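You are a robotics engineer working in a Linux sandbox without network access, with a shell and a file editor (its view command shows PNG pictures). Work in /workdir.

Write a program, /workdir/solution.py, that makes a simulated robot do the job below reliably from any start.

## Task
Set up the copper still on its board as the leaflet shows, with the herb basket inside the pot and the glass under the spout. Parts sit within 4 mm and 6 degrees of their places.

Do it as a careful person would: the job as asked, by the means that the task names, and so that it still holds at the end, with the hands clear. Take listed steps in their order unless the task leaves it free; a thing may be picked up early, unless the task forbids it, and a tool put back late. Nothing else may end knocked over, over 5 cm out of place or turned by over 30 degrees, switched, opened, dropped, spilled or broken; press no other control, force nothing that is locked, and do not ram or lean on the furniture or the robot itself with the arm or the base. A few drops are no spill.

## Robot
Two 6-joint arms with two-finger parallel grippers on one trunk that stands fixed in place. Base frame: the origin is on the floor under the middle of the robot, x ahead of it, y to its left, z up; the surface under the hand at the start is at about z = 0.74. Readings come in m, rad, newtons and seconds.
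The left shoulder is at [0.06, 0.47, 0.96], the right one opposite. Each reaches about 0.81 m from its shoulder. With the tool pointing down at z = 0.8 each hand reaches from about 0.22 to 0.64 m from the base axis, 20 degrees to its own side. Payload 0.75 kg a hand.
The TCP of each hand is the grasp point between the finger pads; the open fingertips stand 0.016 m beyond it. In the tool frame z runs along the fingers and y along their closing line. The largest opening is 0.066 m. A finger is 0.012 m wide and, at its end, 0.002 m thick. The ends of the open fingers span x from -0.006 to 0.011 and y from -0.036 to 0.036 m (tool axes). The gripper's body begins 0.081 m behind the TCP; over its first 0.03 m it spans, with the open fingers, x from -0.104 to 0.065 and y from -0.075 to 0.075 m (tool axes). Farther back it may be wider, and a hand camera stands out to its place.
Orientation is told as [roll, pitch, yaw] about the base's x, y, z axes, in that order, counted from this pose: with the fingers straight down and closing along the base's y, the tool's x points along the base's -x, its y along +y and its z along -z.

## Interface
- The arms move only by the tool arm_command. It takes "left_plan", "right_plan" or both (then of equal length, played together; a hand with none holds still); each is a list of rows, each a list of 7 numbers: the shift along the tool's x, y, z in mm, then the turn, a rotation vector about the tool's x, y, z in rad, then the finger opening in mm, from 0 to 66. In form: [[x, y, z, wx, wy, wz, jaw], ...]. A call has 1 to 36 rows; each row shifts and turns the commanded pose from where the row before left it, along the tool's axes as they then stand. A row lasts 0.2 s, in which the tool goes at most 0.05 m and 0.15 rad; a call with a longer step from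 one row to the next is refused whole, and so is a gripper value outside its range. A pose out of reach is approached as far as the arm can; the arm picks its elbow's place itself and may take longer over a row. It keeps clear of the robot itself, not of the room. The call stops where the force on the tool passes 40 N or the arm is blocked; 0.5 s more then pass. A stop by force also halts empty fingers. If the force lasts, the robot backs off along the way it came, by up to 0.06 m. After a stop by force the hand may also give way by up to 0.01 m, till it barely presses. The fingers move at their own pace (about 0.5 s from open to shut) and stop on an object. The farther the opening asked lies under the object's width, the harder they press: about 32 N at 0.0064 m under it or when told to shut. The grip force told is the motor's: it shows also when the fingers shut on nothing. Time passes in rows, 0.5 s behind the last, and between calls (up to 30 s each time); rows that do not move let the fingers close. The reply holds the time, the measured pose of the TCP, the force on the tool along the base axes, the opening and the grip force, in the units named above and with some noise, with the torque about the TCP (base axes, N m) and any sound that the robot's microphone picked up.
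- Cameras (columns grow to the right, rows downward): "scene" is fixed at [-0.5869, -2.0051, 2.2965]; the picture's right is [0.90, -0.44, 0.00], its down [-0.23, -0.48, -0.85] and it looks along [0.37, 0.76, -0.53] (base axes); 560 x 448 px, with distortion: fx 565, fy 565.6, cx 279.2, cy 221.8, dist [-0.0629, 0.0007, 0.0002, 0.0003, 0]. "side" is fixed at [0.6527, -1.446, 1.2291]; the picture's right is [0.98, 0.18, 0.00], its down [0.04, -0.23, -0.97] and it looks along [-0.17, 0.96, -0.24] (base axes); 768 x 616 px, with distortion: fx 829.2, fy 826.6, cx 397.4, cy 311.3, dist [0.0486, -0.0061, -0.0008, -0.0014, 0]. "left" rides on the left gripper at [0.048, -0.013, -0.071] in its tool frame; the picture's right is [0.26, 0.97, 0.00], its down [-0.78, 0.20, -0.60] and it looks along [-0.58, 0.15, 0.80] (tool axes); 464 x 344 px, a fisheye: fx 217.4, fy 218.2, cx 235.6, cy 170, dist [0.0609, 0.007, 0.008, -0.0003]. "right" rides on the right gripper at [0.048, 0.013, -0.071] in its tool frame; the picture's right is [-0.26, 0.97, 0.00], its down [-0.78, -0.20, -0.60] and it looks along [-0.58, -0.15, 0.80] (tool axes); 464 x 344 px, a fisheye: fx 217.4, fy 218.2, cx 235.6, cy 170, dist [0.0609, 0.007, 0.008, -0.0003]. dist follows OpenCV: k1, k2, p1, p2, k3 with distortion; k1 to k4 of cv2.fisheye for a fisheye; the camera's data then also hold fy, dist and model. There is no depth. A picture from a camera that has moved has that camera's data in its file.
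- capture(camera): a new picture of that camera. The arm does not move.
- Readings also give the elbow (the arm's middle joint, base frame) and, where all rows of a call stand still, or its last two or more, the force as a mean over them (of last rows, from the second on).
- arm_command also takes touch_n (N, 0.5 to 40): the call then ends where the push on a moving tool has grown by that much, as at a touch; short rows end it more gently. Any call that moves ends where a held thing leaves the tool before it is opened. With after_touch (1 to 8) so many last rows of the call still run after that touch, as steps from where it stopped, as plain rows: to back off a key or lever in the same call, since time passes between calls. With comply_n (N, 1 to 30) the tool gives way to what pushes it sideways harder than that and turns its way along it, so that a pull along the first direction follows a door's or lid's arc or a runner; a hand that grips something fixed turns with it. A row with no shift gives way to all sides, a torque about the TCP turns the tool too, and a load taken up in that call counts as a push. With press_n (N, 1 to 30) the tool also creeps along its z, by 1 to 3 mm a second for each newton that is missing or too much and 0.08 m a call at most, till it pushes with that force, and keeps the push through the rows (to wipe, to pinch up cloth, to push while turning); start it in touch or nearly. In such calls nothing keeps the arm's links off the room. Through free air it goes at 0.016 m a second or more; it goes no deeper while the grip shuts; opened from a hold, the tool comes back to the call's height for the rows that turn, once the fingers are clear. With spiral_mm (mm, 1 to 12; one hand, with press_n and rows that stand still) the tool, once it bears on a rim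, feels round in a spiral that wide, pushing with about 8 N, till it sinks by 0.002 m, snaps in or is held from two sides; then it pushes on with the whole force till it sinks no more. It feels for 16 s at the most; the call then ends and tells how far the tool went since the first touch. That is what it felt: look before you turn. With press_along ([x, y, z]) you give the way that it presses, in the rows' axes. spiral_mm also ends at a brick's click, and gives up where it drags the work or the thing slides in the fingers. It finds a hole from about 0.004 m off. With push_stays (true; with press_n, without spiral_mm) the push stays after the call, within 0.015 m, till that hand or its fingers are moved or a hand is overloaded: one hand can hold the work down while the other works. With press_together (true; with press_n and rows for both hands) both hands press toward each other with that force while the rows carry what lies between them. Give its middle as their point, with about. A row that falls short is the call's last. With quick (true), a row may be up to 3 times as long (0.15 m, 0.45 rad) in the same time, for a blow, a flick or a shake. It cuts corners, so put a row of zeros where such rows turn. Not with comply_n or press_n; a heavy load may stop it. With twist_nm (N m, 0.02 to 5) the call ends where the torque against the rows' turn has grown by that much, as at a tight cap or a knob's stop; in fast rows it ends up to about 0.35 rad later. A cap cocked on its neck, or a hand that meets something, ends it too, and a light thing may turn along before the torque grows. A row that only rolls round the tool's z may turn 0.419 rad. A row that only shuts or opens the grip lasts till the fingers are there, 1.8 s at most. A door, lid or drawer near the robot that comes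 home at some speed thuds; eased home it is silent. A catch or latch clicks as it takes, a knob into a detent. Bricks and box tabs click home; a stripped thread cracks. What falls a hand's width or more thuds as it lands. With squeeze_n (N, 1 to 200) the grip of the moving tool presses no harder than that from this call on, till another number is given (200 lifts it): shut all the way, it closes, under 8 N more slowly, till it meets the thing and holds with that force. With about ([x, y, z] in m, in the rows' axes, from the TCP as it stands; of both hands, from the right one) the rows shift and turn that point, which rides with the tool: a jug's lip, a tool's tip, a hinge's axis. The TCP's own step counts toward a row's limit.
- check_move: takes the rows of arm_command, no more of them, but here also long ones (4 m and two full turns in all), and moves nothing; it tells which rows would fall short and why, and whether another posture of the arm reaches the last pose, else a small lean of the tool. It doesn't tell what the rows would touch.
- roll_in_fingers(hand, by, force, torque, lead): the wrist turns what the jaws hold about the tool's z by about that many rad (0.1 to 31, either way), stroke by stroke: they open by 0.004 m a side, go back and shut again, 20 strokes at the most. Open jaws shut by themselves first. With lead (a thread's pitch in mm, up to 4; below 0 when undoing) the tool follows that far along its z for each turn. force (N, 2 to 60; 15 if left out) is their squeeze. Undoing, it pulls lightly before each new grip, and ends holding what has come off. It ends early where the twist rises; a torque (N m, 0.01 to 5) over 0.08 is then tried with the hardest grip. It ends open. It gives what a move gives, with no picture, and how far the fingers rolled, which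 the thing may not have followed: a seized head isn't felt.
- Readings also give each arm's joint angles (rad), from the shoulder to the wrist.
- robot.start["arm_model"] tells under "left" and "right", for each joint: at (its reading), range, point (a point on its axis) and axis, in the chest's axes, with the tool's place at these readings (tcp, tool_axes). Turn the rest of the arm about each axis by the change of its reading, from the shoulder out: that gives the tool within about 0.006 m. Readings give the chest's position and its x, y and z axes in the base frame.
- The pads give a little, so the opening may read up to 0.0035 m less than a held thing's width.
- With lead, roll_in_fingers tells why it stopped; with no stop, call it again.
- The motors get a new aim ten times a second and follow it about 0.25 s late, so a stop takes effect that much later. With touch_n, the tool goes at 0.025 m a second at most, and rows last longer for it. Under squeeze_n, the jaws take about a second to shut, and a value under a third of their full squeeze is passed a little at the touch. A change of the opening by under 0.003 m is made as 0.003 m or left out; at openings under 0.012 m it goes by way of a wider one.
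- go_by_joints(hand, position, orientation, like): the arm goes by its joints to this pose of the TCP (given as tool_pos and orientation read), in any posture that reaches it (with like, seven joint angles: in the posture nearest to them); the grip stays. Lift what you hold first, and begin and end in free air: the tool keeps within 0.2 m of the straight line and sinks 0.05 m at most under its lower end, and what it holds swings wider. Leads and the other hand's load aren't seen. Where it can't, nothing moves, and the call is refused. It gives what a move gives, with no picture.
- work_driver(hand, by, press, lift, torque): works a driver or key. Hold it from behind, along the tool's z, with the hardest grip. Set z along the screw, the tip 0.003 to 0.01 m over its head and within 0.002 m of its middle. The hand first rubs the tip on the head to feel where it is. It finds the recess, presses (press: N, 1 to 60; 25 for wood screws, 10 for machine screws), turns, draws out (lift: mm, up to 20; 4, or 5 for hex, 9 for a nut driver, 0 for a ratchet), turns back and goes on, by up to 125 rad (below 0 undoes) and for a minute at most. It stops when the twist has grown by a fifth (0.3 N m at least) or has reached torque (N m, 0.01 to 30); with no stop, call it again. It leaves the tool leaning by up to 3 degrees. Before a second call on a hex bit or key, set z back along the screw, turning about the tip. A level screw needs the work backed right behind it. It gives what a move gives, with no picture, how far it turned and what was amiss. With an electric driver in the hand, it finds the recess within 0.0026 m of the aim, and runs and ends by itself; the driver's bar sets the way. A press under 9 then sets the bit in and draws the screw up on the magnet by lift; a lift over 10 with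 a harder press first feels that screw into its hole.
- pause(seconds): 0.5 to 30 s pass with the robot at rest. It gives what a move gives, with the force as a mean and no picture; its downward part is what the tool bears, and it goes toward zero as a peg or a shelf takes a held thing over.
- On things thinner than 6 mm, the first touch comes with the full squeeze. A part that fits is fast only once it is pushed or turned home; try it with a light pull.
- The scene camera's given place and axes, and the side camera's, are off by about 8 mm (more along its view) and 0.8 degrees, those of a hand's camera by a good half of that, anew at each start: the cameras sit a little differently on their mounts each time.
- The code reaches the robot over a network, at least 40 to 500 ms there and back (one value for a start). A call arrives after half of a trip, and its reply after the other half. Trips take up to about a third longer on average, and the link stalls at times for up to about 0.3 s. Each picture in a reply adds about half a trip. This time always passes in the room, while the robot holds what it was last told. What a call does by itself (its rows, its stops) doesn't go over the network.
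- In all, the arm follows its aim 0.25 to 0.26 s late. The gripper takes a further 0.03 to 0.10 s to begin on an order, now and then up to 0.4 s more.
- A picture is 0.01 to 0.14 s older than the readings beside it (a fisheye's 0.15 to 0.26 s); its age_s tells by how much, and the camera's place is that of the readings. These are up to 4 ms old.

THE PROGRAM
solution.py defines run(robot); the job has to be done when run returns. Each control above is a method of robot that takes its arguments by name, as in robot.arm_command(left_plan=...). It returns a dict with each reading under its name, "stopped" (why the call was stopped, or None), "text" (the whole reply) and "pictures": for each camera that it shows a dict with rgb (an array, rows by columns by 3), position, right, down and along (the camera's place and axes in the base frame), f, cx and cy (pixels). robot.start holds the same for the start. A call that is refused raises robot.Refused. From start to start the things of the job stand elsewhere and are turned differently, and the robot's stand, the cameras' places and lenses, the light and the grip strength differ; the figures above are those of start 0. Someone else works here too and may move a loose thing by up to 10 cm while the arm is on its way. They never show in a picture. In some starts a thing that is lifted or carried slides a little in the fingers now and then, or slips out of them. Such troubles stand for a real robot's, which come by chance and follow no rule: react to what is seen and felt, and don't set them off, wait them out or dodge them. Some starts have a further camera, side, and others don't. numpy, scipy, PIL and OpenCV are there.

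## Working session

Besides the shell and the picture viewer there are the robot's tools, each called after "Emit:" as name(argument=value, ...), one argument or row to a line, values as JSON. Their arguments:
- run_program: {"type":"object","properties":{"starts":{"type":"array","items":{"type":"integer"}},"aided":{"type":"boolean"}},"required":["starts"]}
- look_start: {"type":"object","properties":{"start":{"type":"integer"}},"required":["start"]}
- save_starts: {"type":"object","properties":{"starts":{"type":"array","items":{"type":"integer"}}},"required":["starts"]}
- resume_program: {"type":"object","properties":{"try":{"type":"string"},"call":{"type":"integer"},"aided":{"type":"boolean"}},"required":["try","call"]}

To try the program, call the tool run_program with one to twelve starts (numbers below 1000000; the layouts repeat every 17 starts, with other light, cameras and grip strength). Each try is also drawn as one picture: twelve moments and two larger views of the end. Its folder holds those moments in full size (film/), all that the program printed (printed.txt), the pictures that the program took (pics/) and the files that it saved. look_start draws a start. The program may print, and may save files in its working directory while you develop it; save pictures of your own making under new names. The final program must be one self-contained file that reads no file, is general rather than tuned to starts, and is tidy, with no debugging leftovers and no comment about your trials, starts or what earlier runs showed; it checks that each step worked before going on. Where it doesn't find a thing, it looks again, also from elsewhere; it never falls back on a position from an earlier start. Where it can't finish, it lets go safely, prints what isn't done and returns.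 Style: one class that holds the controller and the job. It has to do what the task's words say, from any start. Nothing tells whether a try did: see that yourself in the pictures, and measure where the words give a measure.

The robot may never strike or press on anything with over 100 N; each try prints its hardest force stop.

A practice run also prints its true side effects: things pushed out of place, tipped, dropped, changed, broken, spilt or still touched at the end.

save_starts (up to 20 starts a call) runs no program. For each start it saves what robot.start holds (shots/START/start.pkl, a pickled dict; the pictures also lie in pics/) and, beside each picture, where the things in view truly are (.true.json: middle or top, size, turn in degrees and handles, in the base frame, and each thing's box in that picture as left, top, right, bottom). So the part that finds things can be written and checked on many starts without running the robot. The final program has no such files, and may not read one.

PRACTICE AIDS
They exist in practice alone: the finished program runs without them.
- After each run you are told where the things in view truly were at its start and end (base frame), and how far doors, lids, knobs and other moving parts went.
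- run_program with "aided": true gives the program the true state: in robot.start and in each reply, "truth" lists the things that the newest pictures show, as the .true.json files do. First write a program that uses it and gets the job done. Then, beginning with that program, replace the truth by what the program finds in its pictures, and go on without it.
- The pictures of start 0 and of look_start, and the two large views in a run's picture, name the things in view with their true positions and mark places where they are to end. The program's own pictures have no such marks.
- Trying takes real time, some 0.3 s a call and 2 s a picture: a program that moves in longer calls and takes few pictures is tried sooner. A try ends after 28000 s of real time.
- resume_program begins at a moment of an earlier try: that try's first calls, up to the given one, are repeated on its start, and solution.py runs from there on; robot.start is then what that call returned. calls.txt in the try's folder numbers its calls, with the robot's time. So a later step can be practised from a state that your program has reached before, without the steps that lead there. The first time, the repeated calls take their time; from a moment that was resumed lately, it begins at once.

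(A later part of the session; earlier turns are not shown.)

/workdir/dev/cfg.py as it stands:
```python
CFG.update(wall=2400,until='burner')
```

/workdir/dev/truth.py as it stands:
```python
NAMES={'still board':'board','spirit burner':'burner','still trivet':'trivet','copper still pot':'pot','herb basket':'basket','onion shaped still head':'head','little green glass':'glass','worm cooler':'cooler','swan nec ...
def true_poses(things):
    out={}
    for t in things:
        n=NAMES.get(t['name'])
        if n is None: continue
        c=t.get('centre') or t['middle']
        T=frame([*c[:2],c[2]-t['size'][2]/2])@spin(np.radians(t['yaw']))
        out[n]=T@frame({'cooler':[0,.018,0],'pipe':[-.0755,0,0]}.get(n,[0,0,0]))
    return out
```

```bash
cd /workdir; cat src/6c_move.py src/6d_plan.py
```

```text
    # ------------------------------------------------------------ moving

    def postures(self, hand, tools):
        """The true joint angles for true tool frames."""
        return joints_for(hand, inverse(self.arm_base(hand)) @ tools)

    def strains(self, hand, tools, spare=0.0):
        return strain(self.postures(hand, tools) - self.arm_errors(hand)[1], spare)

    def reading_for(self, hand, tool):
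        """The joint readings at which the tool is truly at a frame."""
        _, zero, _, _, flange, wander, _ = self.arm_errors(hand)
        true = joints = self.postures(hand, tool @ inverse(nudge(flange + wander)))
        for _ in range(2):
            joints = true - self.joint_slack(hand, joints)[0]
        return joints - zero

    def aim_for(self, hand, joints, way):
        """The commanded frame that brings the joints to these readings, each going its way (-1, 0 or 1)."""
        chain = linkage(hand, joints)
        middle, band = servo_lag(weight_torques(hand, chain), self.load_torques(hand, chain))
        rising, falling = self.lag[hand]
        return linkage(hand, joints + middle + way * band + ((1 + way) * rising + (1 - way) * falling) / 2).tool

    def note(self, reply):
        self.reading = reply
        for hand in HANDS:
            self.moved_to(hand, self.read_joints(hand))
            self.width[hand] = reply[hand + "_grip_width"]

    def send(self, hand, aims, **options):
        """Plays commanded frames as rows; tells why the arm did not go all the way, or None."""
        frames = [self.command[hand]]
        for aim in aims:
            frames += between(frames[-1], aim, 0.048, 0.145)
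        for first in range(0, len(frames) - 1, 36):
            batch = frames[first:first + 37]
            rows = [[*(gap(a, b) / [MM, MM, MM, 1, 1, 1]).tolist(), float(self.jaw[hand] / MM)]
                    for a, b in zip(batch, batch[1:])]
            self.note(self.robot.arm_command(**{hand + "_plan": rows}, **options))
            self.command[hand] = batch[-1]
            why = self.reading["stopped"] or "out of reach" in self.reading["text"] and "out of reach"
            if why:
                self.take_control(hand)
                return why
        return None

    def drive(self, hand, stages, pace=1.0, learn=True):
        """Moves through stages of true tool frames, easing in and out of each, and comes to rest at the last.

        The joints' friction alone can set off a stop by force; if nothing presses then, the rest is done slower.
        """
        aims, joints = [], self.joints[hand]
        for stage in stages:
            path = np.array([joints] + [self.reading_for(hand, tool) for tool in stage])
            tools = [linkage(hand, q).tool for q in path]
            steps = [np.linalg.norm(gap(a, b).reshape(2, 3), axis=1) / [0.034, 0.12] for a, b in zip(tools, tools[1:])]
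            length = np.r_[0, np.cumsum(np.max(steps, 1) + 1e-9)]
            t = np.linspace(0, 1, int(1.5 * length[-1] / pace) + 2)
            rows = np.transpose([np.interp(length[-1] * t * t * (3 - 2 * t), length, column) for column in path.T])
            ways = np.sign(np.diff(rows, axis=0)) * (np.ptp(rows, axis=0) > 0.0006)
            aims += [self.aim_for(hand, q, way) for q, way in zip(rows[1:], ways)]
            joints = rows[-1]
        why = self.send(hand, aims + [aims[-1]] * 2 + [self.aim_for(hand, joints, 0)])
        if why and "force" in why and pace > 0.25 and np.linalg.norm(self.reading[hand + "_force"]) < FRICTION:
            _, i, j = min((np.linalg.norm(self.reading_for(hand, tool) - self.joints[hand]), i, j)
                          for i, stage in enumerate(stages) for j, tool in enumerate(stage))
            return self.drive(hand, [stages[i][j:], *stages[i + 1:]], pace / 2, learn)
        if why:
            raise Failure(f"the {hand} arm was stopped: {why}")
        if learn:
            miss = np.clip(joints - self.joints[hand], -0.03, 0.03)
            self.lag[hand] += 0.7 * miss * np.array([ways[-1] > 0, ways[-1] < 0])

    def glide(self, hand, tool, pace=0.5, learn=True):
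        """Moves the tool on a straight line."""
        self.drive(hand, [between(self.tool(hand), tool, 0.008, 0.05)], pace, learn)

    def settle(self, hand, tool, tolerance, pace=0.5):
        """Glides to a frame, and makes up for what the soft joints fell short of it."""
        for _ in range(4):
            self.glide(hand, tool, pace)
            if np.linalg.norm(gap(self.tool(hand), tool) * [1, 1, 1, 0.05, 0.05, 0.05]) < tolerance:
                break

    def set_jaw(self, hand, opening, **options):
        self.jaw[hand] = float(np.clip(opening, 0, OPEN))
        self.send(hand, [self.command[hand]] * 3, **options)

    def take_control(self, hand):
        """Sets the commanded frame, which rows only change and a stop resets, to a known one."""
        aim = self.command[hand] = self.aim_for(hand, self.joints[hand], 0)
        with suppress(self.robot.Refused):
            self.note(self.robot.go_by_joints(
                hand=hand, position=aim[:3, 3].tolist(), like=np.insert(self.joints[hand], 2, 0).tolist(),
                orientation=Rotation.from_matrix(aim[:3, :3] @ FINGERS_DOWN).as_euler("xyz").tolist()))

    # ------------------------------------------------------------ routes

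    def clouds(self, without=()):
        """Points on all parts that stand on the table."""
        return np.concatenate([[UP * TABLE], self.unsafe] + [
            apply(self.pose(name), SHAPES[name].cloud) for name in self.anchor
            if name not in without and name not in self.held_by])

    def scene(self, hand, without=()):
        """Points on everything that a hand has to keep clear of."""
        other, load = OTHER[hand], self.load_of(OTHER[hand])
        scene = np.r_[self.clouds(without), arm_cloud(other, self.tool(other), self.width[other])]
        return scene if load is None or load in without else np.r_[scene, apply(self.pose(load), SHAPES[load].cloud)]

    def sweep(self, hand, start, goal, level):
        """Tool frames on the way by the joints, or None. A `level` load is tipped no more than both ends ask for."""
        first, last = self.postures(hand, np.array([start, goal]))
        base, tools = self.arm_base(hand), []
        for t in np.linspace(0, 1, int(np.abs((last - first) * [1, 1, 1, 0.5, 0.5, 0.4]).max() / 0.03) + 2)[1:]:
            tool = base @ linkage(hand, first + t * (last - first)).tool
            if level:
                up = tool[:3, :3] @ unit((1 - t) * start[2, :3] + t * goal[2, :3])
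                upright = rotation(unit(np.cross(up, UP)) * np.arccos(np.clip(up[2], -1, 1))) @ tool[:3, :3]
                tool = frame(apply(tool, -UP * WRIST), upright) @ frame(UP * WRIST)
            tools.append(tool)
        steps = np.abs(np.diff(np.r_[[first], self.postures(hand, np.array(tools))], axis=0))
        smooth = np.isfinite(self.strains(hand, np.array(tools), -0.1)[2:]).all() and steps.max() < 0.25
        return tools if smooth else None

    def escapes(self, hand, tool):
        """Frames above a tool frame and drawn back from it."""
        inward = unit((SHOULDER[hand] - apply(tool, -UP * WRIST)) * [1, 1, 0])
        shifts = [(0.04, 0), (0.09, 0), (0.16, 0), (0.05, 0.04), (0.11, 0.06), (0.19, 0.08), (0.27, 0.13), (0.02, 0.1),
                  (0.1, 0.17)]
        tools = np.array([frame(UP * up + inward * back) @ tool for up, back in shifts] + [backed(tool, 0.07)])
        return list(tools[np.isfinite(self.strains(hand, tools))])

    def route(self, hand, goal, margin=0.02, level=False):
        """Stages from here to a goal: the shortest way over a few frames whose sweeps are free. None if there is none."""
        start, scene, name = self.tool(hand), self.scene(hand), self.load_of(hand)
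        load = name and (SHAPES[name], self.own_pose(name))
        nodes = [start, goal, *self.escapes(hand, start), *self.escapes(hand, goal)] + [PARK[hand]] * (not name)
        width = max(self.width[hand], self.jaw[hand])
        ends = [(end, room(hand, end, width, scene, load)) for end in (start, goal)]

        def is_free(tool):
            needed = min(clear - 1.5 * MM + 0.2 * np.linalg.norm(gap(end, tool) * [1, 1, 1, 0.1, 0.1, 0.1])
                         for end, clear in ends)
            return room(hand, tool, width, scene, load) >= min(margin, needed)

        joints = self.postures(hand, np.array(nodes))
        lengths = np.linalg.norm((joints[:, None] - joints) * [1, 1, 1, 0.3, 0.3, 0.2], axis=-1) + 0.08
        for i, node in enumerate(nodes[2:], 2):
            if not is_free(node):
                lengths[i], lengths[:, i] = np.inf, np.inf
        sweeps = {}
        while True:
            before = dijkstra(lengths, indices=0, return_predecessors=True)[1]
            if before[1] < 0:
                return None
            legs = [(before[1], 1)]
            while legs[0][0] != 0:
                legs.insert(0, (before[legs[0][0]], legs[0][0]))
            for leg in (leg for leg in legs if leg not in sweeps):
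                tools = self.sweep(hand, nodes[leg[0]], nodes[leg[1]], level)
                if tools is None or not all(is_free(tool) for tool in tools[1::4] + tools):
                    lengths[leg] = np.inf
                    break
                sweeps[leg] = tools
            else:
                return [sweeps[leg] for leg in legs]

    def travel(self, hand, goal):
        """Takes the widest free way to a goal, slower where it is narrow, and keeps a load level if it can."""
        name = self.load_of(hand)
        for level in [False] if not name else [True] if name in KEPT_UPRIGHT else [True, False]:
            for margin, pace in ((0.02, 0.75 if name else 1.0), (0.012, 0.75), (0.007, 0.6), (0.003, 0.4)):
                stages = self.route(hand, goal, margin, level)
                if stages:
                    return self.drive(hand, stages, pace)
        raise Failure(f"the {hand} arm finds no free way")

    def park(self, hand):
        if np.linalg.norm(gap(self.tool(hand), PARK[hand])[:3]) > 0.03:
            self.travel(hand, PARK[hand])

    # ------------------------------------------------------------ planning

    def has_seat(self, name):
        return PARTS[name].support in self.anchor and (name != "pipe" or "cooler" in self.anchor)

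    def seat(self, name):
        """Where a part belongs, by the places of the parts that bear it."""
        part = PARTS[name]
        support = self.pose(part.support)
        if name != "pipe":
            return frame(apply(support, part.seat + UP * part.entry) - UP * part.entry) @ spin(heading(support))
        top, inlet = (apply(self.pose(below), UP * SHAPES[below].high[2]) for below in ("head", "cooler"))
        span = inlet - top
        height = top[2] - SHAPES["head"].high[2] + part.seat[2]
        return frame([*(top + 0.3 * span)[:2], height]) @ spin(np.arctan2(span[1], span[0])) @ frame(
            [-0.3 * PIPE_SPAN * MM, 0, 0])

    def reach_costs(self, hand, tools, lift):
        return (self.strains(hand, tools) + 0.4 * self.strains(hand, raised(tools, lift), -0.04)
                + 0.2 * self.strains(hand, backed(tools), -0.04))

    def hold_costs(self, hand, holds, pose, lift, scene):
        """Adds to the costs of holds on a part what it takes to reach it at a pose, to lift it, and to back off."""
        frames, openings, costs = holds
        tools = pose @ frames
        costs = costs + self.reach_costs(hand, tools, lift)
        for failed in self.shunned[hand]:
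            costs += 1.5 * np.exp(-((tools - failed) ** 2 * [3, 3, 3, 300]).sum((1, 2)))
        scene = scene[(np.linalg.norm(scene - pose[:3, 3], axis=1) < 0.36) | (scene[:, 2] > 0.9)]
        for i in np.flatnonzero(np.isfinite(costs)):
            clear = np.inf
            for tool in (tools[i], backed(tools[i], 0.02), backed(tools[i]), raised(tools[i], lift)):
                if clear > GRAZE:
                    clear = min(clear, room(hand, tool, openings[i], scene))
            costs[i] += 2.5 * max(1 - clear / 0.016, 0) ** 2 + 2 * (clear < 2 * MM) + 8 * (clear <= 0)
            if clear <= GRAZE:
                costs[i] = np.inf
        return costs

    def seat_costs(self, hand, name, holds, scene):
        """For each hold, what it takes to seat a part with it, and how the part is tipped for that."""
        costs = []
        for tip in PARTS[name].tips:
            if not costs or costs[0].min() > 3:
                costs.append(7 * lean(tip) + self.hold_costs(hand, holds, self.seat(name) @ tip,
                                                             PARTS[name].entry + HOVER, scene))
        return np.min(costs, 0), np.array(PARTS[name].tips)[np.argmin(costs, 0)]

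    def present_holds(self, name):
        """The hold that a hand has on a part, for each turn that leaves the part as it is."""
        frames = np.array([turn @ inverse(self.own_pose(name)) for turn in same_turns(name)])
        return frames, np.full(len(frames), self.width[self.held_by[name]] + LEAST_RELEASE), np.zeros(len(frames))

    def release_opening(self, hand):
        """How wide the fingers may open where they are."""
        scene = self.scene(hand, [self.load_of(hand)])
        openings = np.minimum(self.width[hand] + np.array([0.014, 0.011, 0.008, LEAST_RELEASE]), OPEN)
        rooms = [min(hand_room(self.tool(hand), wide, scene), 2.5 * MM) for wide in openings]
        return openings[np.argmax(rooms)]

    def stopovers(self, name, scene):
        """Poses at which a part can change hands: in the air, or on the free table if it stands safely."""
        turns = [spin(angle) for angle in turns_of(name, 15 * DEG)] if name in PERIOD else [np.eye(4)]
        tree, model = cKDTree(scene), SHAPES[name]
        if name in ("pipe", "thermometer"):
            middles = [(x, y, z) for x in (0.33, 0.42, 0.51) for y in (-0.22, -0.11, 0, 0.11, 0.22) for z in (0.95, 1.03)]
            poses = [frame(middle) @ turn @ frame(-(model.low + model.high) / 2) for middle in middles for turn in turns]
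            return [pose for pose in poses if tree.query(apply(pose, model.cloud[::9]))[0].min() > 0.06]
        spots = free_spots(name, scene)
        return [frame(spot) @ turn for spot in spots[::len(spots) * len(turns) // 1200 + 1] for turn in turns]

    def handover_cost(self, name, pose, giver, holds, giving, taking):
        """The best pair of holds that keeps two hands apart: its cost and the giver's hold."""
        part, taker = PARTS[name], OTHER[giver]
        best = np.inf, 0
        for i in np.argsort(giving)[:40]:
            if giving[i] + taking.min() >= best[0]:
                break
            arm = arm_cloud(giver, pose @ holds[0][i], holds[1][i], 1)
            for j in np.argsort(taking)[:80]:
                if giving[i] + taking[j] >= best[0]:
                    break
                clear = min(hand_room(backed(pose @ part.frames[j], back), part.opening[j], arm) for back in (0, 0.03))
                if clear > 4 * MM:
                    best = min(best, (giving[i] + taking[j] + 1.5 * max(1 - clear / 0.014, 0) ** 2, i))
        return best

    def best_way(self, name, holds):
        """Chooses a hand and one of its holds, and the stopover that the part needs on its way, if any."""
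        scene, seat = self.clouds([name]), self.seat(name)
        best = SimpleNamespace(cost=np.inf)
        for hand in holds:
            costs, tips = self.seat_costs(hand, name, holds[hand], scene)
            hold = costs.argmin()
            if costs[hold] < best.cost:
                best = SimpleNamespace(cost=costs[hold], hand=hand, hold=hold, tip=tips[hold], stopover=None)
        if best.cost < STOPOVER_COST + 0.3:
            return best
        part, onward = graspable(name), {}
        for hand in HANDS:
            placing = self.seat_costs(hand, name, (part.frames, part.width + LEAST_RELEASE, part.cost), scene)[0]
            onward[hand] = part.frames, part.opening, best_of_kind(name, placing)

        def least(hand, frames, _, costs, pose):
            usable = np.isfinite(costs)
            return (costs[usable] + self.strains(hand, pose @ frames[usable])).min(initial=np.inf)

        ranked = []
        for pose in self.stopovers(name, scene):
            aloft = pose[2, 3] > TABLE + 0.02
            second = {hand: least(hand, *onward[hand], pose) for hand in HANDS}
            for giver in holds:
                taker = OTHER[giver] if aloft else min(HANDS, key=second.get)
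                near = 0.1 * np.linalg.norm(pose[:3, 3] - seat[:3, 3])
                ranked.append((least(giver, *holds[giver], pose) + second[taker] + near, len(ranked), pose, giver, taker))
        for rank, (cost, _, pose, giver, taker) in enumerate(sorted(ranked)[:40]):
            if cost + STOPOVER_COST >= best.cost or rank >= 8 and np.isfinite(best.cost):
                break
            giving = self.hold_costs(giver, holds[giver], pose, HOVER, scene)
            taking = self.hold_costs(taker, onward[taker], pose, HOVER, scene)
            cost, hold = giving.min() + taking.min(), giving.argmin()
            if pose[2, 3] > TABLE + 0.02:
                cost, hold = self.handover_cost(name, pose, giver, holds[giver], giving, taking)
            if cost + STOPOVER_COST < best.cost:
                best = SimpleNamespace(cost=cost + STOPOVER_COST, hand=giver, hold=hold, tip=np.eye(4), stopover=pose)
        if not np.isfinite(best.cost):
            raise Failure(f"no hand can bring the {name} to its place")
        return best

    def best_grasp(self, name):
        """The hand and the grasp with which to take a part, from the table or from the other hand."""
        part, pose, giver = graspable(name), self.pose(name), self.held_by.get(name)
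        scene = self.clouds([name])
        if giver:
            scene = np.r_[scene, arm_cloud(giver, self.tool(giver), self.width[giver] + LEAST_RELEASE, 1)]
        holds, lift = (part.frames, part.opening, part.cost), 0 if giver else self.lift_for(name)
        taking = {hand: self.hold_costs(hand, holds, pose, lift, scene) for hand in HANDS if hand != giver}
        way = self.best_way(name, {hand: (part.frames, part.width + LEAST_RELEASE, best_of_kind(name, costs))
                                   for hand, costs in taking.items()})
        return way.hand, name, np.where(part.kind == part.kind[way.hold], taking[way.hand], np.inf).argmin()

    def lift_for(self, name):
        """How far a part has to rise to come free of what it stands in."""
        in_seat = self.has_seat(name) and np.linalg.norm(self.pose(name)[:3, 3] - self.seat(name)[:3, 3]) < 0.03
        return HOVER + (PARTS[name].entry if in_seat or name == "pipe" else 0)

    def watch(self, hand, target, subjects, earlier=(), keep_clear=(), distances=(0.17, 0.21, 0.26, 0.32), dip=0.5):
        """Brings a camera to where it sees parts round a target well, across the earlier lines of sight, and looks."""
        self.jaw[hand] = OPEN
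        tools, ways, distance = viewpoints(self.mount(hand), target, np.array(distances))
        travel = np.linalg.norm((self.postures(hand, tools) - self.joints[hand]) * [1, 1, 1, 0.3, 0.3, 0.3], axis=1)
        costs = (self.strains(hand, tools, 0.05) + 6 * distance + 1.5 * (np.arcsin(-ways[:, 2]) - dip) ** 2 + 0.15 * travel
                 + sum(2 * (unit(ways[:, :2]) @ unit(way[:2])) ** 2 + 2 * np.exp(10 * (ways @ way - 1))
                       for way in earlier))
        other = OTHER[hand]
        scene = np.concatenate([self.scene(hand)] + [arm_cloud(other, tool, OPEN) for tool in keep_clear])
        marks = {}
        for name in subjects:
            cloud = apply(self.pose(name), SHAPES[name].cloud)
            marks[name] = cloud[np.argsort(np.linalg.norm(cloud - target, axis=1))[:240:10]]
        screens = [(name, SHAPES[name], inverse(self.pose(name))) for name in self.anchor] + [
            (None, model, inverse(pose)) for model, pose in hand_pieces(self.tool(other), self.width[other])]

        def hidden(name, tool):
            eye, own = (tool @ self.mount(hand))[:3, 3], [(None, model, inverse(pose)) for model, pose in hand_pieces(tool, OPEN)[1:]]
            return np.any([blocked(model, apply(back, eye), apply(back, marks[name]))
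                           for screen, model, back in screens + own if screen not in subjects], 0).mean()

        choices = []
        for i in np.argsort(costs)[:np.isfinite(costs).sum()][:500]:
            if len(choices) >= 40 or choices and min(choices)[0] < costs[i]:
                break
            if room(hand, tools[i], OPEN, scene) > 0.024:
                choices.append((costs[i] + 4 * max((hidden(name, tools[i]) for name in subjects), default=0), i))
        for _, i in sorted(choices)[:5]:
            stages = self.route(hand, tools[i])
            with suppress(Failure):
                if stages:
                    self.drive(hand, stages)
                    view = self.look(hand)
                    view.way = ways[i]
                    return view
        raise Failure(f"the {hand} camera finds no place to look from")
```

```bash
cd /workdir; cat src/6e_job.py; cat dev/tail_log.py
```

```text
    # ------------------------------------------------------------ looking for things

    def tour(self):
        """Takes pictures all over the table with both hands."""
        views = []
        for hand in HANDS:
            self.jaw[hand] = OPEN
            self.park(hand)
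        for hand in HANDS:
            for x, y, z, azimuth, tilt in SURVEY:
                tool = frame([x, y * SIDE[hand], z], aimed(azimuth * SIDE[hand] * DEG, tilt * DEG))
                with suppress(Failure):
                    if room(hand, tool, OPEN, self.scene(hand)) > 0.025:
                        self.travel(hand, tool)
                        views.append(self.look(hand) if self.anchor else self.picture(hand))
            self.park(hand)
        return views

    def survey(self):
        views = self.tour()
        self.make_sense(views, [view for hand in HANDS for view in [v for v in views if v.hand == hand][:3]])

    def nearest_free_hand(self, point):
        return min((hand for hand in HANDS if not self.load_of(hand)), key=lambda hand: np.linalg.norm(SHOULDER[hand] - point))

    def lose(self, name):
        """Forgets a part's pose, all but the spot round which to look for it."""
        if name in self.anchor:
            self.last_seen[name] = np.r_[apply(self.pose(name), middle_of(name))[:2], TABLE]
            del self.anchor[name]
            self.held_by.pop(name, None)
            self.done.discard(name)

    def look_round(self, name, centre):
        """Looks for a part round a spot, from more and more sides, and stays above where it may be."""
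        views, near = [], self.nearest_free_hand(centre)
        area = np.mgrid[-0.16:0.16:0.01, -0.16:0.16:0.01, 0:1].reshape(3, -1).T
        self.unsafe = centre + UP * SHAPES[name].high[2] + area[np.linalg.norm(area, axis=1) < 0.16]
        for round_of_looks in ((near, near, near), (near, OTHER[near], OTHER[near])):
            for hand in round_of_looks:
                with suppress(Failure):
                    self.park(OTHER[hand])
                    views.append(self.watch(hand, centre, [], [view.way for view in views],
                                            distances=(0.25, 0.3, 0.36, 0.42), dip=0.9))
            self.search([name], views, centre, fallen=True)
            if name in self.anchor:
                break
        self.unsafe = area[:0]
        return views

    def find_again(self, name):
        """Looks for a part round the spot where it was last seen, and then everywhere."""
        self.searches[name] += 1
        views = self.look_round(name, self.last_seen[name]) if name in self.last_seen else []
        if name not in self.anchor:
            views += self.tour()
            self.replay(views, list(self.anchor))
            self.search([name], views, fallen=True)
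        if name in self.anchor:
            self.replay(views, [name])
            self.searches[name] = 0

    def take_stock(self):
        """Sees to it that all things on the table are where they are thought to be."""
        for name in [name for name in self.anchor if self.suspicion[name] > SUSPECT]:
            self.suspicion[name] = 0
            if name == "board" or name in self.done:
                self.inspect(name, [self.nearest_free_hand(self.pose(name)[:3, 3])])
            else:
                self.lose(name)
        for name in COLOUR_OF:
            while name not in self.anchor and self.searches[name] < (1 if name in ("holder", "rest") else 2):
                self.find_again(name)

    def make_out_spout(self):
        """Looks at the cooler from all sides until it is clear where its spout points."""
        views = []
        while self.clarity["cooler"] < 15:
            if len(views) == 6:
                raise Failure("the cooler's spout cannot be made out")
            middle = apply(self.pose("cooler"), UP * 0.03)
            views.append(self.watch(self.nearest_free_hand(middle), middle, ["cooler"], [view.way for view in views],
                                    dip=0.7))
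            pose, self.clarity["cooler"] = self.best_turn("cooler", self.pose("cooler"), views)
            self.believe("cooler", pose, self.resting_doubt("cooler", pose, 2, 4))

    def sees(self, hand, name):
        fit = self.look(hand).fits.get(name)
        return bool(fit and fit.good)

    def confirm(self, hand, name):
        """Makes sure that a part is where it is thought to be, or near it. One in the fingers is still there."""
        for shift, turn in [(0, 0), (4, 4)] + [(8, 15)] * (name in self.held_by):
            self.loosen(name, self.play_of(name, shift, turn) * (shift > 0))
            if self.sees(hand, name):
                return
        if name not in self.held_by or self.is_empty(self.held_by[name], name):
            raise Lost(name)

    def inspect(self, name, hands):
        """Makes sure of a part's pose from where the hands are, or else from other places."""
        if any([self.sees(hand, name) for hand in hands]):
            return
        ways, top = [], apply(self.pose(name), UP * SHAPES[name].high[2] * 0.7)
        self.loosen(name, spread(3, 3))
        for hand in (*hands, *hands):
            with suppress(Failure):
                view = self.watch(hand, top, [name], ways)
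                ways.append(view.way)
                if name in view.fits and view.fits[name].good:
                    return
        raise Lost(name)

    def play_of(self, name, shift, turn):
        """The covariance of a part that may have shifted and turned by so many mm and degrees."""
        if name not in self.held_by:
            return self.resting_doubt(name, self.pose(name), shift, turn)
        about_pads = carried(frame(-PAD) @ self.own_pose(name))
        return about_pads @ spread([shift, 0.3 * shift, shift], [0.4 * turn, turn, 0.4 * turn]) @ about_pads.T

    # ------------------------------------------------------------ handling

    def approach(self, hand, name, grasp):
        """Brings the open fingers round a part, looking again at each step."""
        afar = raised(backed(self.pose(name) @ grasp, 0.09), 0.03)
        if np.isfinite(self.strains(hand, afar)) and room(hand, afar, self.jaw[hand], self.scene(hand)) > 0.02:
            self.travel(hand, afar)
            self.confirm(hand, name)
        self.travel(hand, backed(self.pose(name) @ grasp))
        self.confirm(hand, name)
        if max(self.suspicion[other] for other in self.anchor) > SUSPECT:
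            raise Failure("something else is not where it was")
        outside = self.tool(hand)
        try:
            for back, tolerance in ((0.024, 2 * MM), (0, 1.2 * MM)):
                self.settle(hand, backed(self.pose(name) @ grasp, back), tolerance)
                self.confirm(hand, name)
            if np.linalg.norm(gap(self.tool(hand), self.pose(name) @ grasp)[:3]) > 1.5 * MM:
                self.settle(hand, self.pose(name) @ grasp, MM)
        except Failure:
            self.glide(hand, outside)
            raise

    def pick(self, hand, name, index):
        """Takes a part from the table, from its seat or from the other hand."""
        part, giver, lift = PARTS[name], self.held_by.get(name), self.lift_for(name)
        if not giver:
            self.park(OTHER[hand])
        self.jaw[hand], self.attempt = part.opening[index], (hand, self.pose(name) @ part.frames[index])
        self.approach(hand, name, part.frames[index])
        in_hand = inverse(self.tool(hand)) @ self.pose(name)
        self.set_jaw(hand, 0)
        if not -7 * MM < self.width[hand] - part.width[index] < 3 * MM:
            self.set_jaw(hand, part.opening[index])
            self.glide(hand, backed(self.tool(hand)))
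            raise Failure(f"the fingers did not close on the {name}")
        self.believe(name, in_hand, spread(0.5, 0.5), hand)
        if giver:
            self.set_jaw(giver, self.release_opening(giver))
            self.glide(giver, backed(self.tool(giver)))
        else:
            self.glide(hand, raised(self.tool(hand), lift), learn=False)
        self.loosen(name, self.play_of(name, 1.5, 5))
        self.confirm(hand, name)

    def is_empty(self, hand, name):
        return self.width[hand] < max(0.3 * PARTS[name].width.min(), 2 * MM)

    def check_hold(self, hand, name):
        """Finds out how a part sits in the fingers after a move."""
        if self.is_empty(hand, name):
            raise Lost(name)
        self.loosen(name, self.play_of(name, 0.5, 1.5))
        self.confirm(hand, name)

    def lined_up(self, name, target):
        """The pose of a held part, leaning as it does, at which its leads are where they are at the target."""
        pose, leads = self.pose(name), PARTS[name].leads
        now, wanted = apply(pose, leads), apply(target, leads)
        a, b = ((points - points.mean(0))[:, :2] @ [1, 1j] for points in (now, wanted))
        return frame(wanted.mean(0)) @ spin(np.angle((b * a.conj()).sum())) @ frame(-now.mean(0)) @ pose

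    def offset(self, name, target):
        """How far a part's leads are beside their places at the target, and how far above them."""
        misses = apply(self.pose(name), PARTS[name].leads) - apply(target, PARTS[name].leads)
        return np.linalg.norm(misses[:, :2], axis=1).max(), misses[:, 2].max()

    def bring(self, hand, name, target, tolerance, upright=False, **options):
        goal = target if upright else self.lined_up(name, target)
        self.settle(hand, goal @ inverse(self.own_pose(name)), tolerance, **options)
        self.loosen(name, self.play_of(name, 0.1, 0.3))

    def insert(self, hand, name, turn):
        """Lowers a held part into its seat while the other hand's camera watches."""
        part = PARTS[name]
        subjects = [name, part.support] + ["cooler"] * (name == "pipe")
        distances = (0.13,) * (name in ("basket", "thermometer")) + (0.17, 0.21, 0.26, 0.32)

        def above(height):
            return raised(self.seat(name) @ turn, height)

        self.travel(hand, above(part.entry + HOVER) @ inverse(self.own_pose(name)))
        self.check_hold(hand, name)
        mouth = apply(above(part.entry + 0.004), part.leads).mean(0)
        last = above(0) @ inverse(self.own_pose(name))
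        ways = []
        for attempt in range(4):
            ways.append(self.watch(OTHER[hand], mouth, subjects, ways[-1:], [last, backed(last)], distances).way)
            self.bring(hand, name, above(part.entry + (0.004 if attempt else 0.009)), MM, upright=True)
            self.look(hand)
            if attempt and self.line_up(hand, name, subjects, above):
                if self.lower(hand, name, above):
                    return self.let_go(hand, name)
                self.glide(hand, raised(self.tool(hand), 0.007 - self.offset(name, above(part.entry))[1]), 0.3, False)
                self.check_hold(hand, name)
            if max(self.suspicion[subject] for subject in subjects[1:]) > SUSPECT:
                break
        raise Failure(f"the {name} does not go into its seat")

    def line_up(self, hand, name, subjects, above):
        """Brings a part right over its seat; tells whether the watching camera bears that out."""
        entry = PARTS[name].entry
        for _ in range(6):
            fits = self.look(OTHER[hand]).fits
            unsure = [subject for subject in subjects if subject in fits and fits[subject].support < 0.42]
            beside, over = self.offset(name, above(entry))
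            for subject in unsure:
                self.loosen(subject, self.play_of(subject, 2, 5))
            if not unsure:
                if beside < 0.8 * MM and over < 5.5 * MM:
                    break
                self.bring(hand, name, above(entry + 0.003), 0.7 * MM, upright=lean(self.pose(name)) > 2 * DEG)
            self.look(hand)
        return not unsure

    def lower(self, hand, name, above):
        """Lowers a part step by step; tells whether it went down to its seat."""
        entry = PARTS[name].entry
        heights = np.linspace(entry - 0.006, -MM, int(entry / 0.025) + 2) if entry > 0.008 else [-MM]
        for height in heights:
            self.glide(hand, self.lined_up(name, above(height)) @ inverse(self.own_pose(name)), 0.2, learn=False)
            self.loosen(name, self.play_of(name, 1, 1.5))
            self.look(hand)
            self.look(OTHER[hand])
            beside, over = self.offset(name, above(max(height, 0)))
            if beside > 2.8 * MM or over > (4.5 if height > 0 else 3.5) * MM:
                return False
        return True

    def let_go(self, hand, name):
        pose = self.pose(name) if lean(self.pose(name)) > 0.3 else levelled(self.pose(name))
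        self.set_jaw(hand, self.release_opening(hand))
        unrest = spread(1.5, 4 if name == "thermometer" or lean(self.pose(name)) > 5 * DEG else [1, 1, 2])
        self.believe(name, pose, unrest)
        self.look(hand)
        self.glide(hand, backed(self.tool(hand)))
        self.loosen(name, unrest / 2)

    def set_down(self, hand, name, pose):
        """Stands a held part on the table."""
        self.travel(hand, raised(pose, HOVER) @ inverse(self.own_pose(name)))
        self.check_hold(hand, name)
        self.bring(hand, name, raised(pose, 0.005), MM, upright=True)
        self.look(hand)
        self.glide(hand, self.lined_up(name, pose) @ inverse(self.own_pose(name)), 0.2, learn=False)
        self.let_go(hand, name)
        self.inspect(name, [hand])

    def put_away(self, hand, name):
        """Puts a held part on a free spot of the table, lying if it cannot stand."""
        scene, grip = self.clouds(), inverse(self.own_pose(name))
        lying = {"pipe": [[np.pi / 2, 0, 0], [-np.pi / 2, 0, 0]], "thermometer": [[63 * DEG, 0, 0]]}
        rests = [laid(name, turn) @ same for turn in lying.get(name, [np.zeros(3)]) for same in same_turns(name)[::8]]
        poses = np.array([frame([*spot[:2], 0]) @ spin(angle) @ rest for spot in free_spots(name, scene)[::3]
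                          for angle in np.arange(0, 6.28, 0.5) for rest in rests]).reshape(-1, 4, 4)
        costs = self.reach_costs(hand, poses @ grip, HOVER)
        for i in np.argsort(costs)[:min(np.isfinite(costs).sum(), 3000):10]:
            if room(hand, poses[i] @ grip, self.release_opening(hand), scene) > 2 * MM:
                return self.set_down(hand, name, poses[i])
        raise Failure(f"there is no room for the {name}")

    def withdraw(self, hand):
        """Opens an empty hand and takes it up and out of the way."""
        if not self.load_of(hand):
            self.set_jaw(hand, max(self.jaw[hand], self.release_opening(hand)))
            above = [tool for tool in self.escapes(hand, self.tool(hand)) if tool[2, 3] < 1.05]
            if above and self.tool(hand)[2, 3] < 0.92:
                with suppress(Failure):
                    self.travel(hand, max(above, key=lambda tool: tool[2, 3]))
            self.park(hand)

    def deliver(self, name):
        """Takes a held part to its seat, or as far as a stopover."""
        hand = self.held_by[name]
        self.park(OTHER[hand])
        holds = self.present_holds(name)
        way = self.best_way(name, {hand: holds})
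        turn = way.tip @ same_turns(name)[way.hold]
        self.attempt = hand, (self.seat(name) if way.stopover is None else way.stopover) @ way.tip @ holds[0][way.hold]
        if way.stopover is None:
            self.insert(hand, name, turn)
            self.inspect(name, [hand, OTHER[hand]])
        elif way.stopover[2, 3] < TABLE + 0.02:
            self.set_down(hand, name, way.stopover @ turn)
        else:
            self.travel(hand, way.stopover @ holds[0][way.hold])
            self.check_hold(hand, name)
            self.pick(*self.best_grasp(name))

    def is_home(self, name):
        """Whether a part sits in its seat; one that did so is allowed for the unrest of its estimate."""
        if name in self.held_by or name not in self.anchor or not self.has_seat(name):
            return False
        seat, pose = self.seat(name), self.pose(name)
        turn = wrapped(heading(pose) - heading(seat), PERIOD[name]) if name in PERIOD else 0
        shift, angle = (5.5 * MM, 6 * DEG) if name in self.done else (3.5 * MM, 3.5 * DEG)
        return np.linalg.norm(pose[:3, 3] - seat[:3, 3]) < shift and max(abs(turn), lean(pose)) < angle

    def next_part(self):
        """The first part of the leaflet that is not in its place; one in the fingers goes first."""
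        self.done = {name for name in PARTS if self.is_home(name)}
        return next((name for name in [*self.held_by, *PARTS] if name not in self.done), None)

    def advance(self, name):
        """Does the next thing that brings a part nearer to its seat."""
        if name in self.held_by:
            earlier = list(PARTS)[:list(PARTS).index(name)]
            if self.done >= set(earlier) and all(self.suspicion[other] < SUSPECT for other in earlier + ["board"]):
                return self.deliver(name)
            return self.put_away(self.held_by[name], name)
        self.take_stock()
        if name not in self.anchor or not self.has_seat(name):
            raise Impasse(f"the {name} or its seat is nowhere to be seen")
        if name == self.next_part():
            if name == "cooler":
                self.make_out_spout()
            self.pick(*self.best_grasp(name))

    def review(self):
        """Looks at the finished still from both sides."""
        for name in PARTS:
            self.loosen(name, spread(0.7, 0.7))
        for hand in HANDS:
            self.park(OTHER[hand])
            middle = apply(self.pose("board"), UP * 0.15)
            ways = []
            for _ in range(2):
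                ways.append(self.watch(hand, middle, ["pipe", "glass"], ways, distances=(0.28, 0.34, 0.4), dip=0.4).way)
        self.take_stock()

    def recover(self, failure):
        """After a failed step: draws empty hands back, and notes what has gone missing."""
        if self.attempt:
            self.shunned[self.attempt[0]].append(self.attempt[1])
        lost = [failure.name] if isinstance(failure, Lost) and failure.name not in self.held_by else []
        for name, hand in list(self.held_by.items()):
            self.set_jaw(hand, 0)
            if self.is_empty(hand, name):
                self.lose(name)
        for hand in HANDS:
            if not self.load_of(hand):
                with suppress(Failure):
                    self.withdraw(hand)
        for name in lost:
            self.lose(name)

    def assemble(self):
        """Works through the leaflet until a last look finds all parts in their places."""
        steps, reviewed = Counter(), False
        while True:
            name, self.attempt = self.next_part(), None
            steps[name] += 1
            if name is None and (reviewed or steps[name] > 4):
                return
            if steps[name] > 16 + 3 * (name in self.held_by):
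                raise Impasse(f"the {name} cannot be brought to its place")
            try:
                self.advance(name) if name else self.review()
                reviewed = name is None
            except Failure as failure:
                print(f"Trouble with the {name or 'last look'}: {failure}")
                self.recover(failure)

    def finish(self):
        """Puts down what is still held, takes the hands away and tells what is not done."""
        for name, hand in list(self.held_by.items()):
            for _ in range(3):
                with suppress(Failure, self.robot.Refused):
                    if name in self.held_by:
                        self.put_away(hand, name)
        for hand in HANDS:
            with suppress(Failure, self.robot.Refused):
                self.withdraw(hand)
        undone = [name for name in PARTS if not self.is_home(name)]
        print("Not in place: " + ", ".join(undone) if undone else "The still is set up.")

    def build(self):
        try:
            for hand in HANDS:
                self.take_control(hand)
            self.survey()
            self.assemble()
        except (Impasse, Failure, self.robot.Refused) as reason:
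            print(f"Giving up: {reason}")
        self.finish()


def run(robot):
    StillBuilder(robot).build()
import pickle,time,os,traceback,resource,faulthandler
from sys import exit
np.set_printoptions(precision=1,suppress=True,linewidth=200)
exec(open('/workdir/dev/truth.py').read())
CFG=dict(resume=None,until=None)
exec(open('/workdir/dev/cfg.py').read())
LOG=open('log.txt','w',buffering=1); T0=time.time(); os.makedirs('v',exist_ok=True); os.makedirs('st',exist_ok=True)
faulthandler.enable(LOG)
class Tap:
    def __init__(s,r): s.r=r; s.start=r.start; s.n=0; s.Refused=r.Refused; s.truth={}; s.fresh={}; s.t=0; s.take(r.start)
    def take(s,r):
        s.t=r.get('t',s.t)
        if r.get('pictures') and 'truth' in r:
            P=true_poses(r['truth']); s.fresh={NAMES[t['name']]:(t,P[NAMES[t['name']]]) for t in r['truth'] if t['name'] in NAMES}; s.moved(); s.truth.update(s.fresh)
    def moved(s):
        B=getattr(StillBuilder,'me',None)
        for n,(t,P) in s.fresh.items():
            if n in s.truth and B and (n!=getattr(B,'active',None) or not getattr(B,'touched',0)):
                t0,P0=s.truth[n]; d=np.array(t['centre'])-t0['centre']
                if np.linalg.norm(d)>.0015 or abs(t['tilt']-t0['tilt'])>2: say('   MOVED',n,V(d),'yaw',t['yaw']-t0['yaw'],'tilt',t['tilt'])
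    def __getattr__(s,k):
        def f(**a):
            r=getattr(s.r,k)(**a); s.n+=1; s.take(r)
            extra=[l for l in r['text'].split('\n') if not l.startswith(('left_','right_','t:','chest','head pan','taken','stops so far')) and 'joints allow' not in l and l.strip()]
            if r.get('stopped') or extra: say('   !!',r.get('stopped'),extra)
            return r
        return f
def say(*a): print(f'{TAP.n} t{TAP.t:.0f}',*a,file=LOG)
def V(x,k=1e3): return '('+' '.join(f'{v*k:.1f}' for v in np.ravel(x))+')'
def wrap(name,before=None,after=None):
    f=getattr(StillBuilder,name)
    def g(B,*a,**k):
        if before: before(B,*a,**k)
        try: r=f(B,*a,**k)
        except Failure as e: say('  FAIL in',name,repr(e)); raise
        if after: after(B,r,*a,**k)
        return r
    setattr(StillBuilder,name,g)
def tilt_of(T): return np.degrees(np.arccos(-T[2,2]))
def after_look(B,v,hand,names=None):
    n=getattr(B,'active',None); s=f' look {hand[0]} '+' '.join(f"{m[:4]}{'' if f.good else '?'}{f.support*100:.0f}"+(f'/{f.surprise:.0f}' if f.surprise>4.5 else '') for m,f in v.fits.items())
    if n in B.anchor:
        P=B.pose(n)
        if n in B.held_by: s+=f' | grip {V(apply(inverse(B.own_pose(n)),PAD))} w{B.width[B.held_by[n]]*1e3:.1f}'
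        if all(m in B.anchor for m in [PARTS[n].support]+['cooler']*(n=='pipe')):
            S=B.seat(n)
            if np.linalg.norm((P-S)[:3,3])<.07: s+=f' | seat {V((P-S)[:3,3])}'+(f' yaw {np.degrees(wrapped(heading(P)-heading(S),PERIOD[n])):.1f}' if n in PERIOD else '')
        s+=f' lean {np.degrees(lean(P)):.1f}'
        if n in TAP.fresh: t,Q=TAP.fresh[n]; s+=f" | true z{Q[2,3]*1e3:.0f} tilt {t['tilt']} d{V((P-Q)[:3,3])}"
    say(s)
    L=dict(v.lens); L['rgb']=cv2.imencode('.png',L['rgb'])[1]
    pickle.dump(dict(lens=L,hand=hand,camera=v.camera,mount=B.mount(hand),poses={m:B.pose(m) for m in B.anchor},tools={h:B.tool(h) for h in HANDS},width=dict(B.width),joints=v.joints,truth=TAP.fresh,fits={m:(f.support,f.count,f.good,f.pose) for m,f in v.fits.items()},active=n),open(f'v/{TAP.n}.pkl','wb'))
def save(B,tag): pickle.dump(({k:v for k,v in B.__dict__.items() if k not in('robot',)},TAP.n,TAP.truth),open(f'st/{tag}.pkl','wb'))
def before_advance(B,name='review'):
    if getattr(B,'active',None)!=name: B.active=name if name in PARTS else None; B.touched=0; save(B,name); say('=====',name,f'wall {time.time()-T0:.0f}')
    save(B,f'c{TAP.n}')
    if time.time()-T0>CFG.get('wall',2400) or CFG['until']==name: raise SystemExit
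def after_drive(B,r,hand,stages,*a,**k):
    e=gap(stages[-1][-1],B.tool(hand)); F=B.reading[hand+'_force']
    if np.linalg.norm(e[:3])>.005 or np.linalg.norm(F)>25 or CFG.get('moves'): say(f'   drive {hand[0]} {len(stages)} err {V(B.tool(hand)[:3,:3]@e[:3])} {np.degrees(np.linalg.norm(e[3:])):.1f}deg F{V(F,1)}')
DR=[]
def before_drive(B,hand,stages,pace=1,learn=True): DR.append(dict(n=TAP.n,hand=hand,q0=B.joints[hand].copy(),want=B.reading_for(hand,stages[-1][-1]),lag=B.lag[hand].copy(),load=B.load_of(hand),own=B.load_of(hand) and B.own_pose(B.load_of(hand)),pace=pace,learn=learn))
def after_drive2(B,r,hand,*a,**k): DR[-1].update(q1=B.joints[hand].copy(),cmd=B.command[hand],F=B.reading[hand+'_force'])
wrap('drive',before_drive,after_drive2)
wrap('look',after=after_look); wrap('advance',before_advance); wrap('review',before_advance); wrap('drive',after=after_drive)
wrap('pick',lambda B,h,n,i:say('PICK',h,n,f'tilt {tilt_of(B.pose(n)@PARTS[n].frames[i]):.0f} at',V(apply(PARTS[n].frames[i],PAD)),'from',V(B.pose(n)[:3,3],100),'q',V(B.postures(h,B.pose(n)@PARTS[n].frames[i]),1)))
wrap('set_jaw',lambda B,*a,**k:setattr(B,'touched',1),after=lambda B,r,h,o,**k:say(f'  jaw {h[0]} {o*1e3:.0f} -> {B.width[h]*1e3:.1f} F',B.reading[h+'_grip_force']))
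wrap('watch',after=lambda B,v,h,t,*a,**k:say(f'  watch az {np.degrees(np.arctan2(v.way[1],v.way[0])):.0f} dip {np.degrees(np.arcsin(-v.way[2])):.0f} d {np.linalg.norm(v.camera[:3,3]-t):.2f}'))
for m in ('insert','lower','set_down','find_again','let_go','survey','recover','inspect','lose','tour','put_away'): wrap(m,lambda B,*a,m=m,**k:say(m.upper(),*[x for x in a if isinstance(x,str)]))
def run(robot):
    global TAP
    TAP=Tap(robot); B=StillBuilder.me=StillBuilder.__new__(StillBuilder)
    if CFG['resume']:
        D,TAP.n,TAP.truth=pickle.load(open(CFG['resume'],'rb')); B.__dict__.update(dict(suspicion=dict.fromkeys(SHAPES,0.),searches=dict.fromkeys(SHAPES,0),unsafe=np.zeros((0,3)),done=set(),shunned={h:[] for h in HANDS})); B.__dict__.update(D); B.robot=TAP; B.active=None
        StillBuilder.take_control=lambda *a:None; first=StillBuilder.survey
        def skip(B): StillBuilder.survey=first
        StillBuilder.survey=skip
    else: B.__init__(TAP)
    try: B.build()
    except SystemExit: pass
    except BaseException: traceback.print_exc(file=LOG); print(traceback.format_exc()[-300:])
    save(B,'end'); pickle.dump(DR,open('st/drives.pkl','wb')); say("END",f"wall {time.time()-T0:.0f} mem {resource.getrusage(0).ru_maxrss//1024}"); print('home:',sum(B.is_home(n) for n in PARTS),f'wall {time.time()-T0:.0f}')
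```

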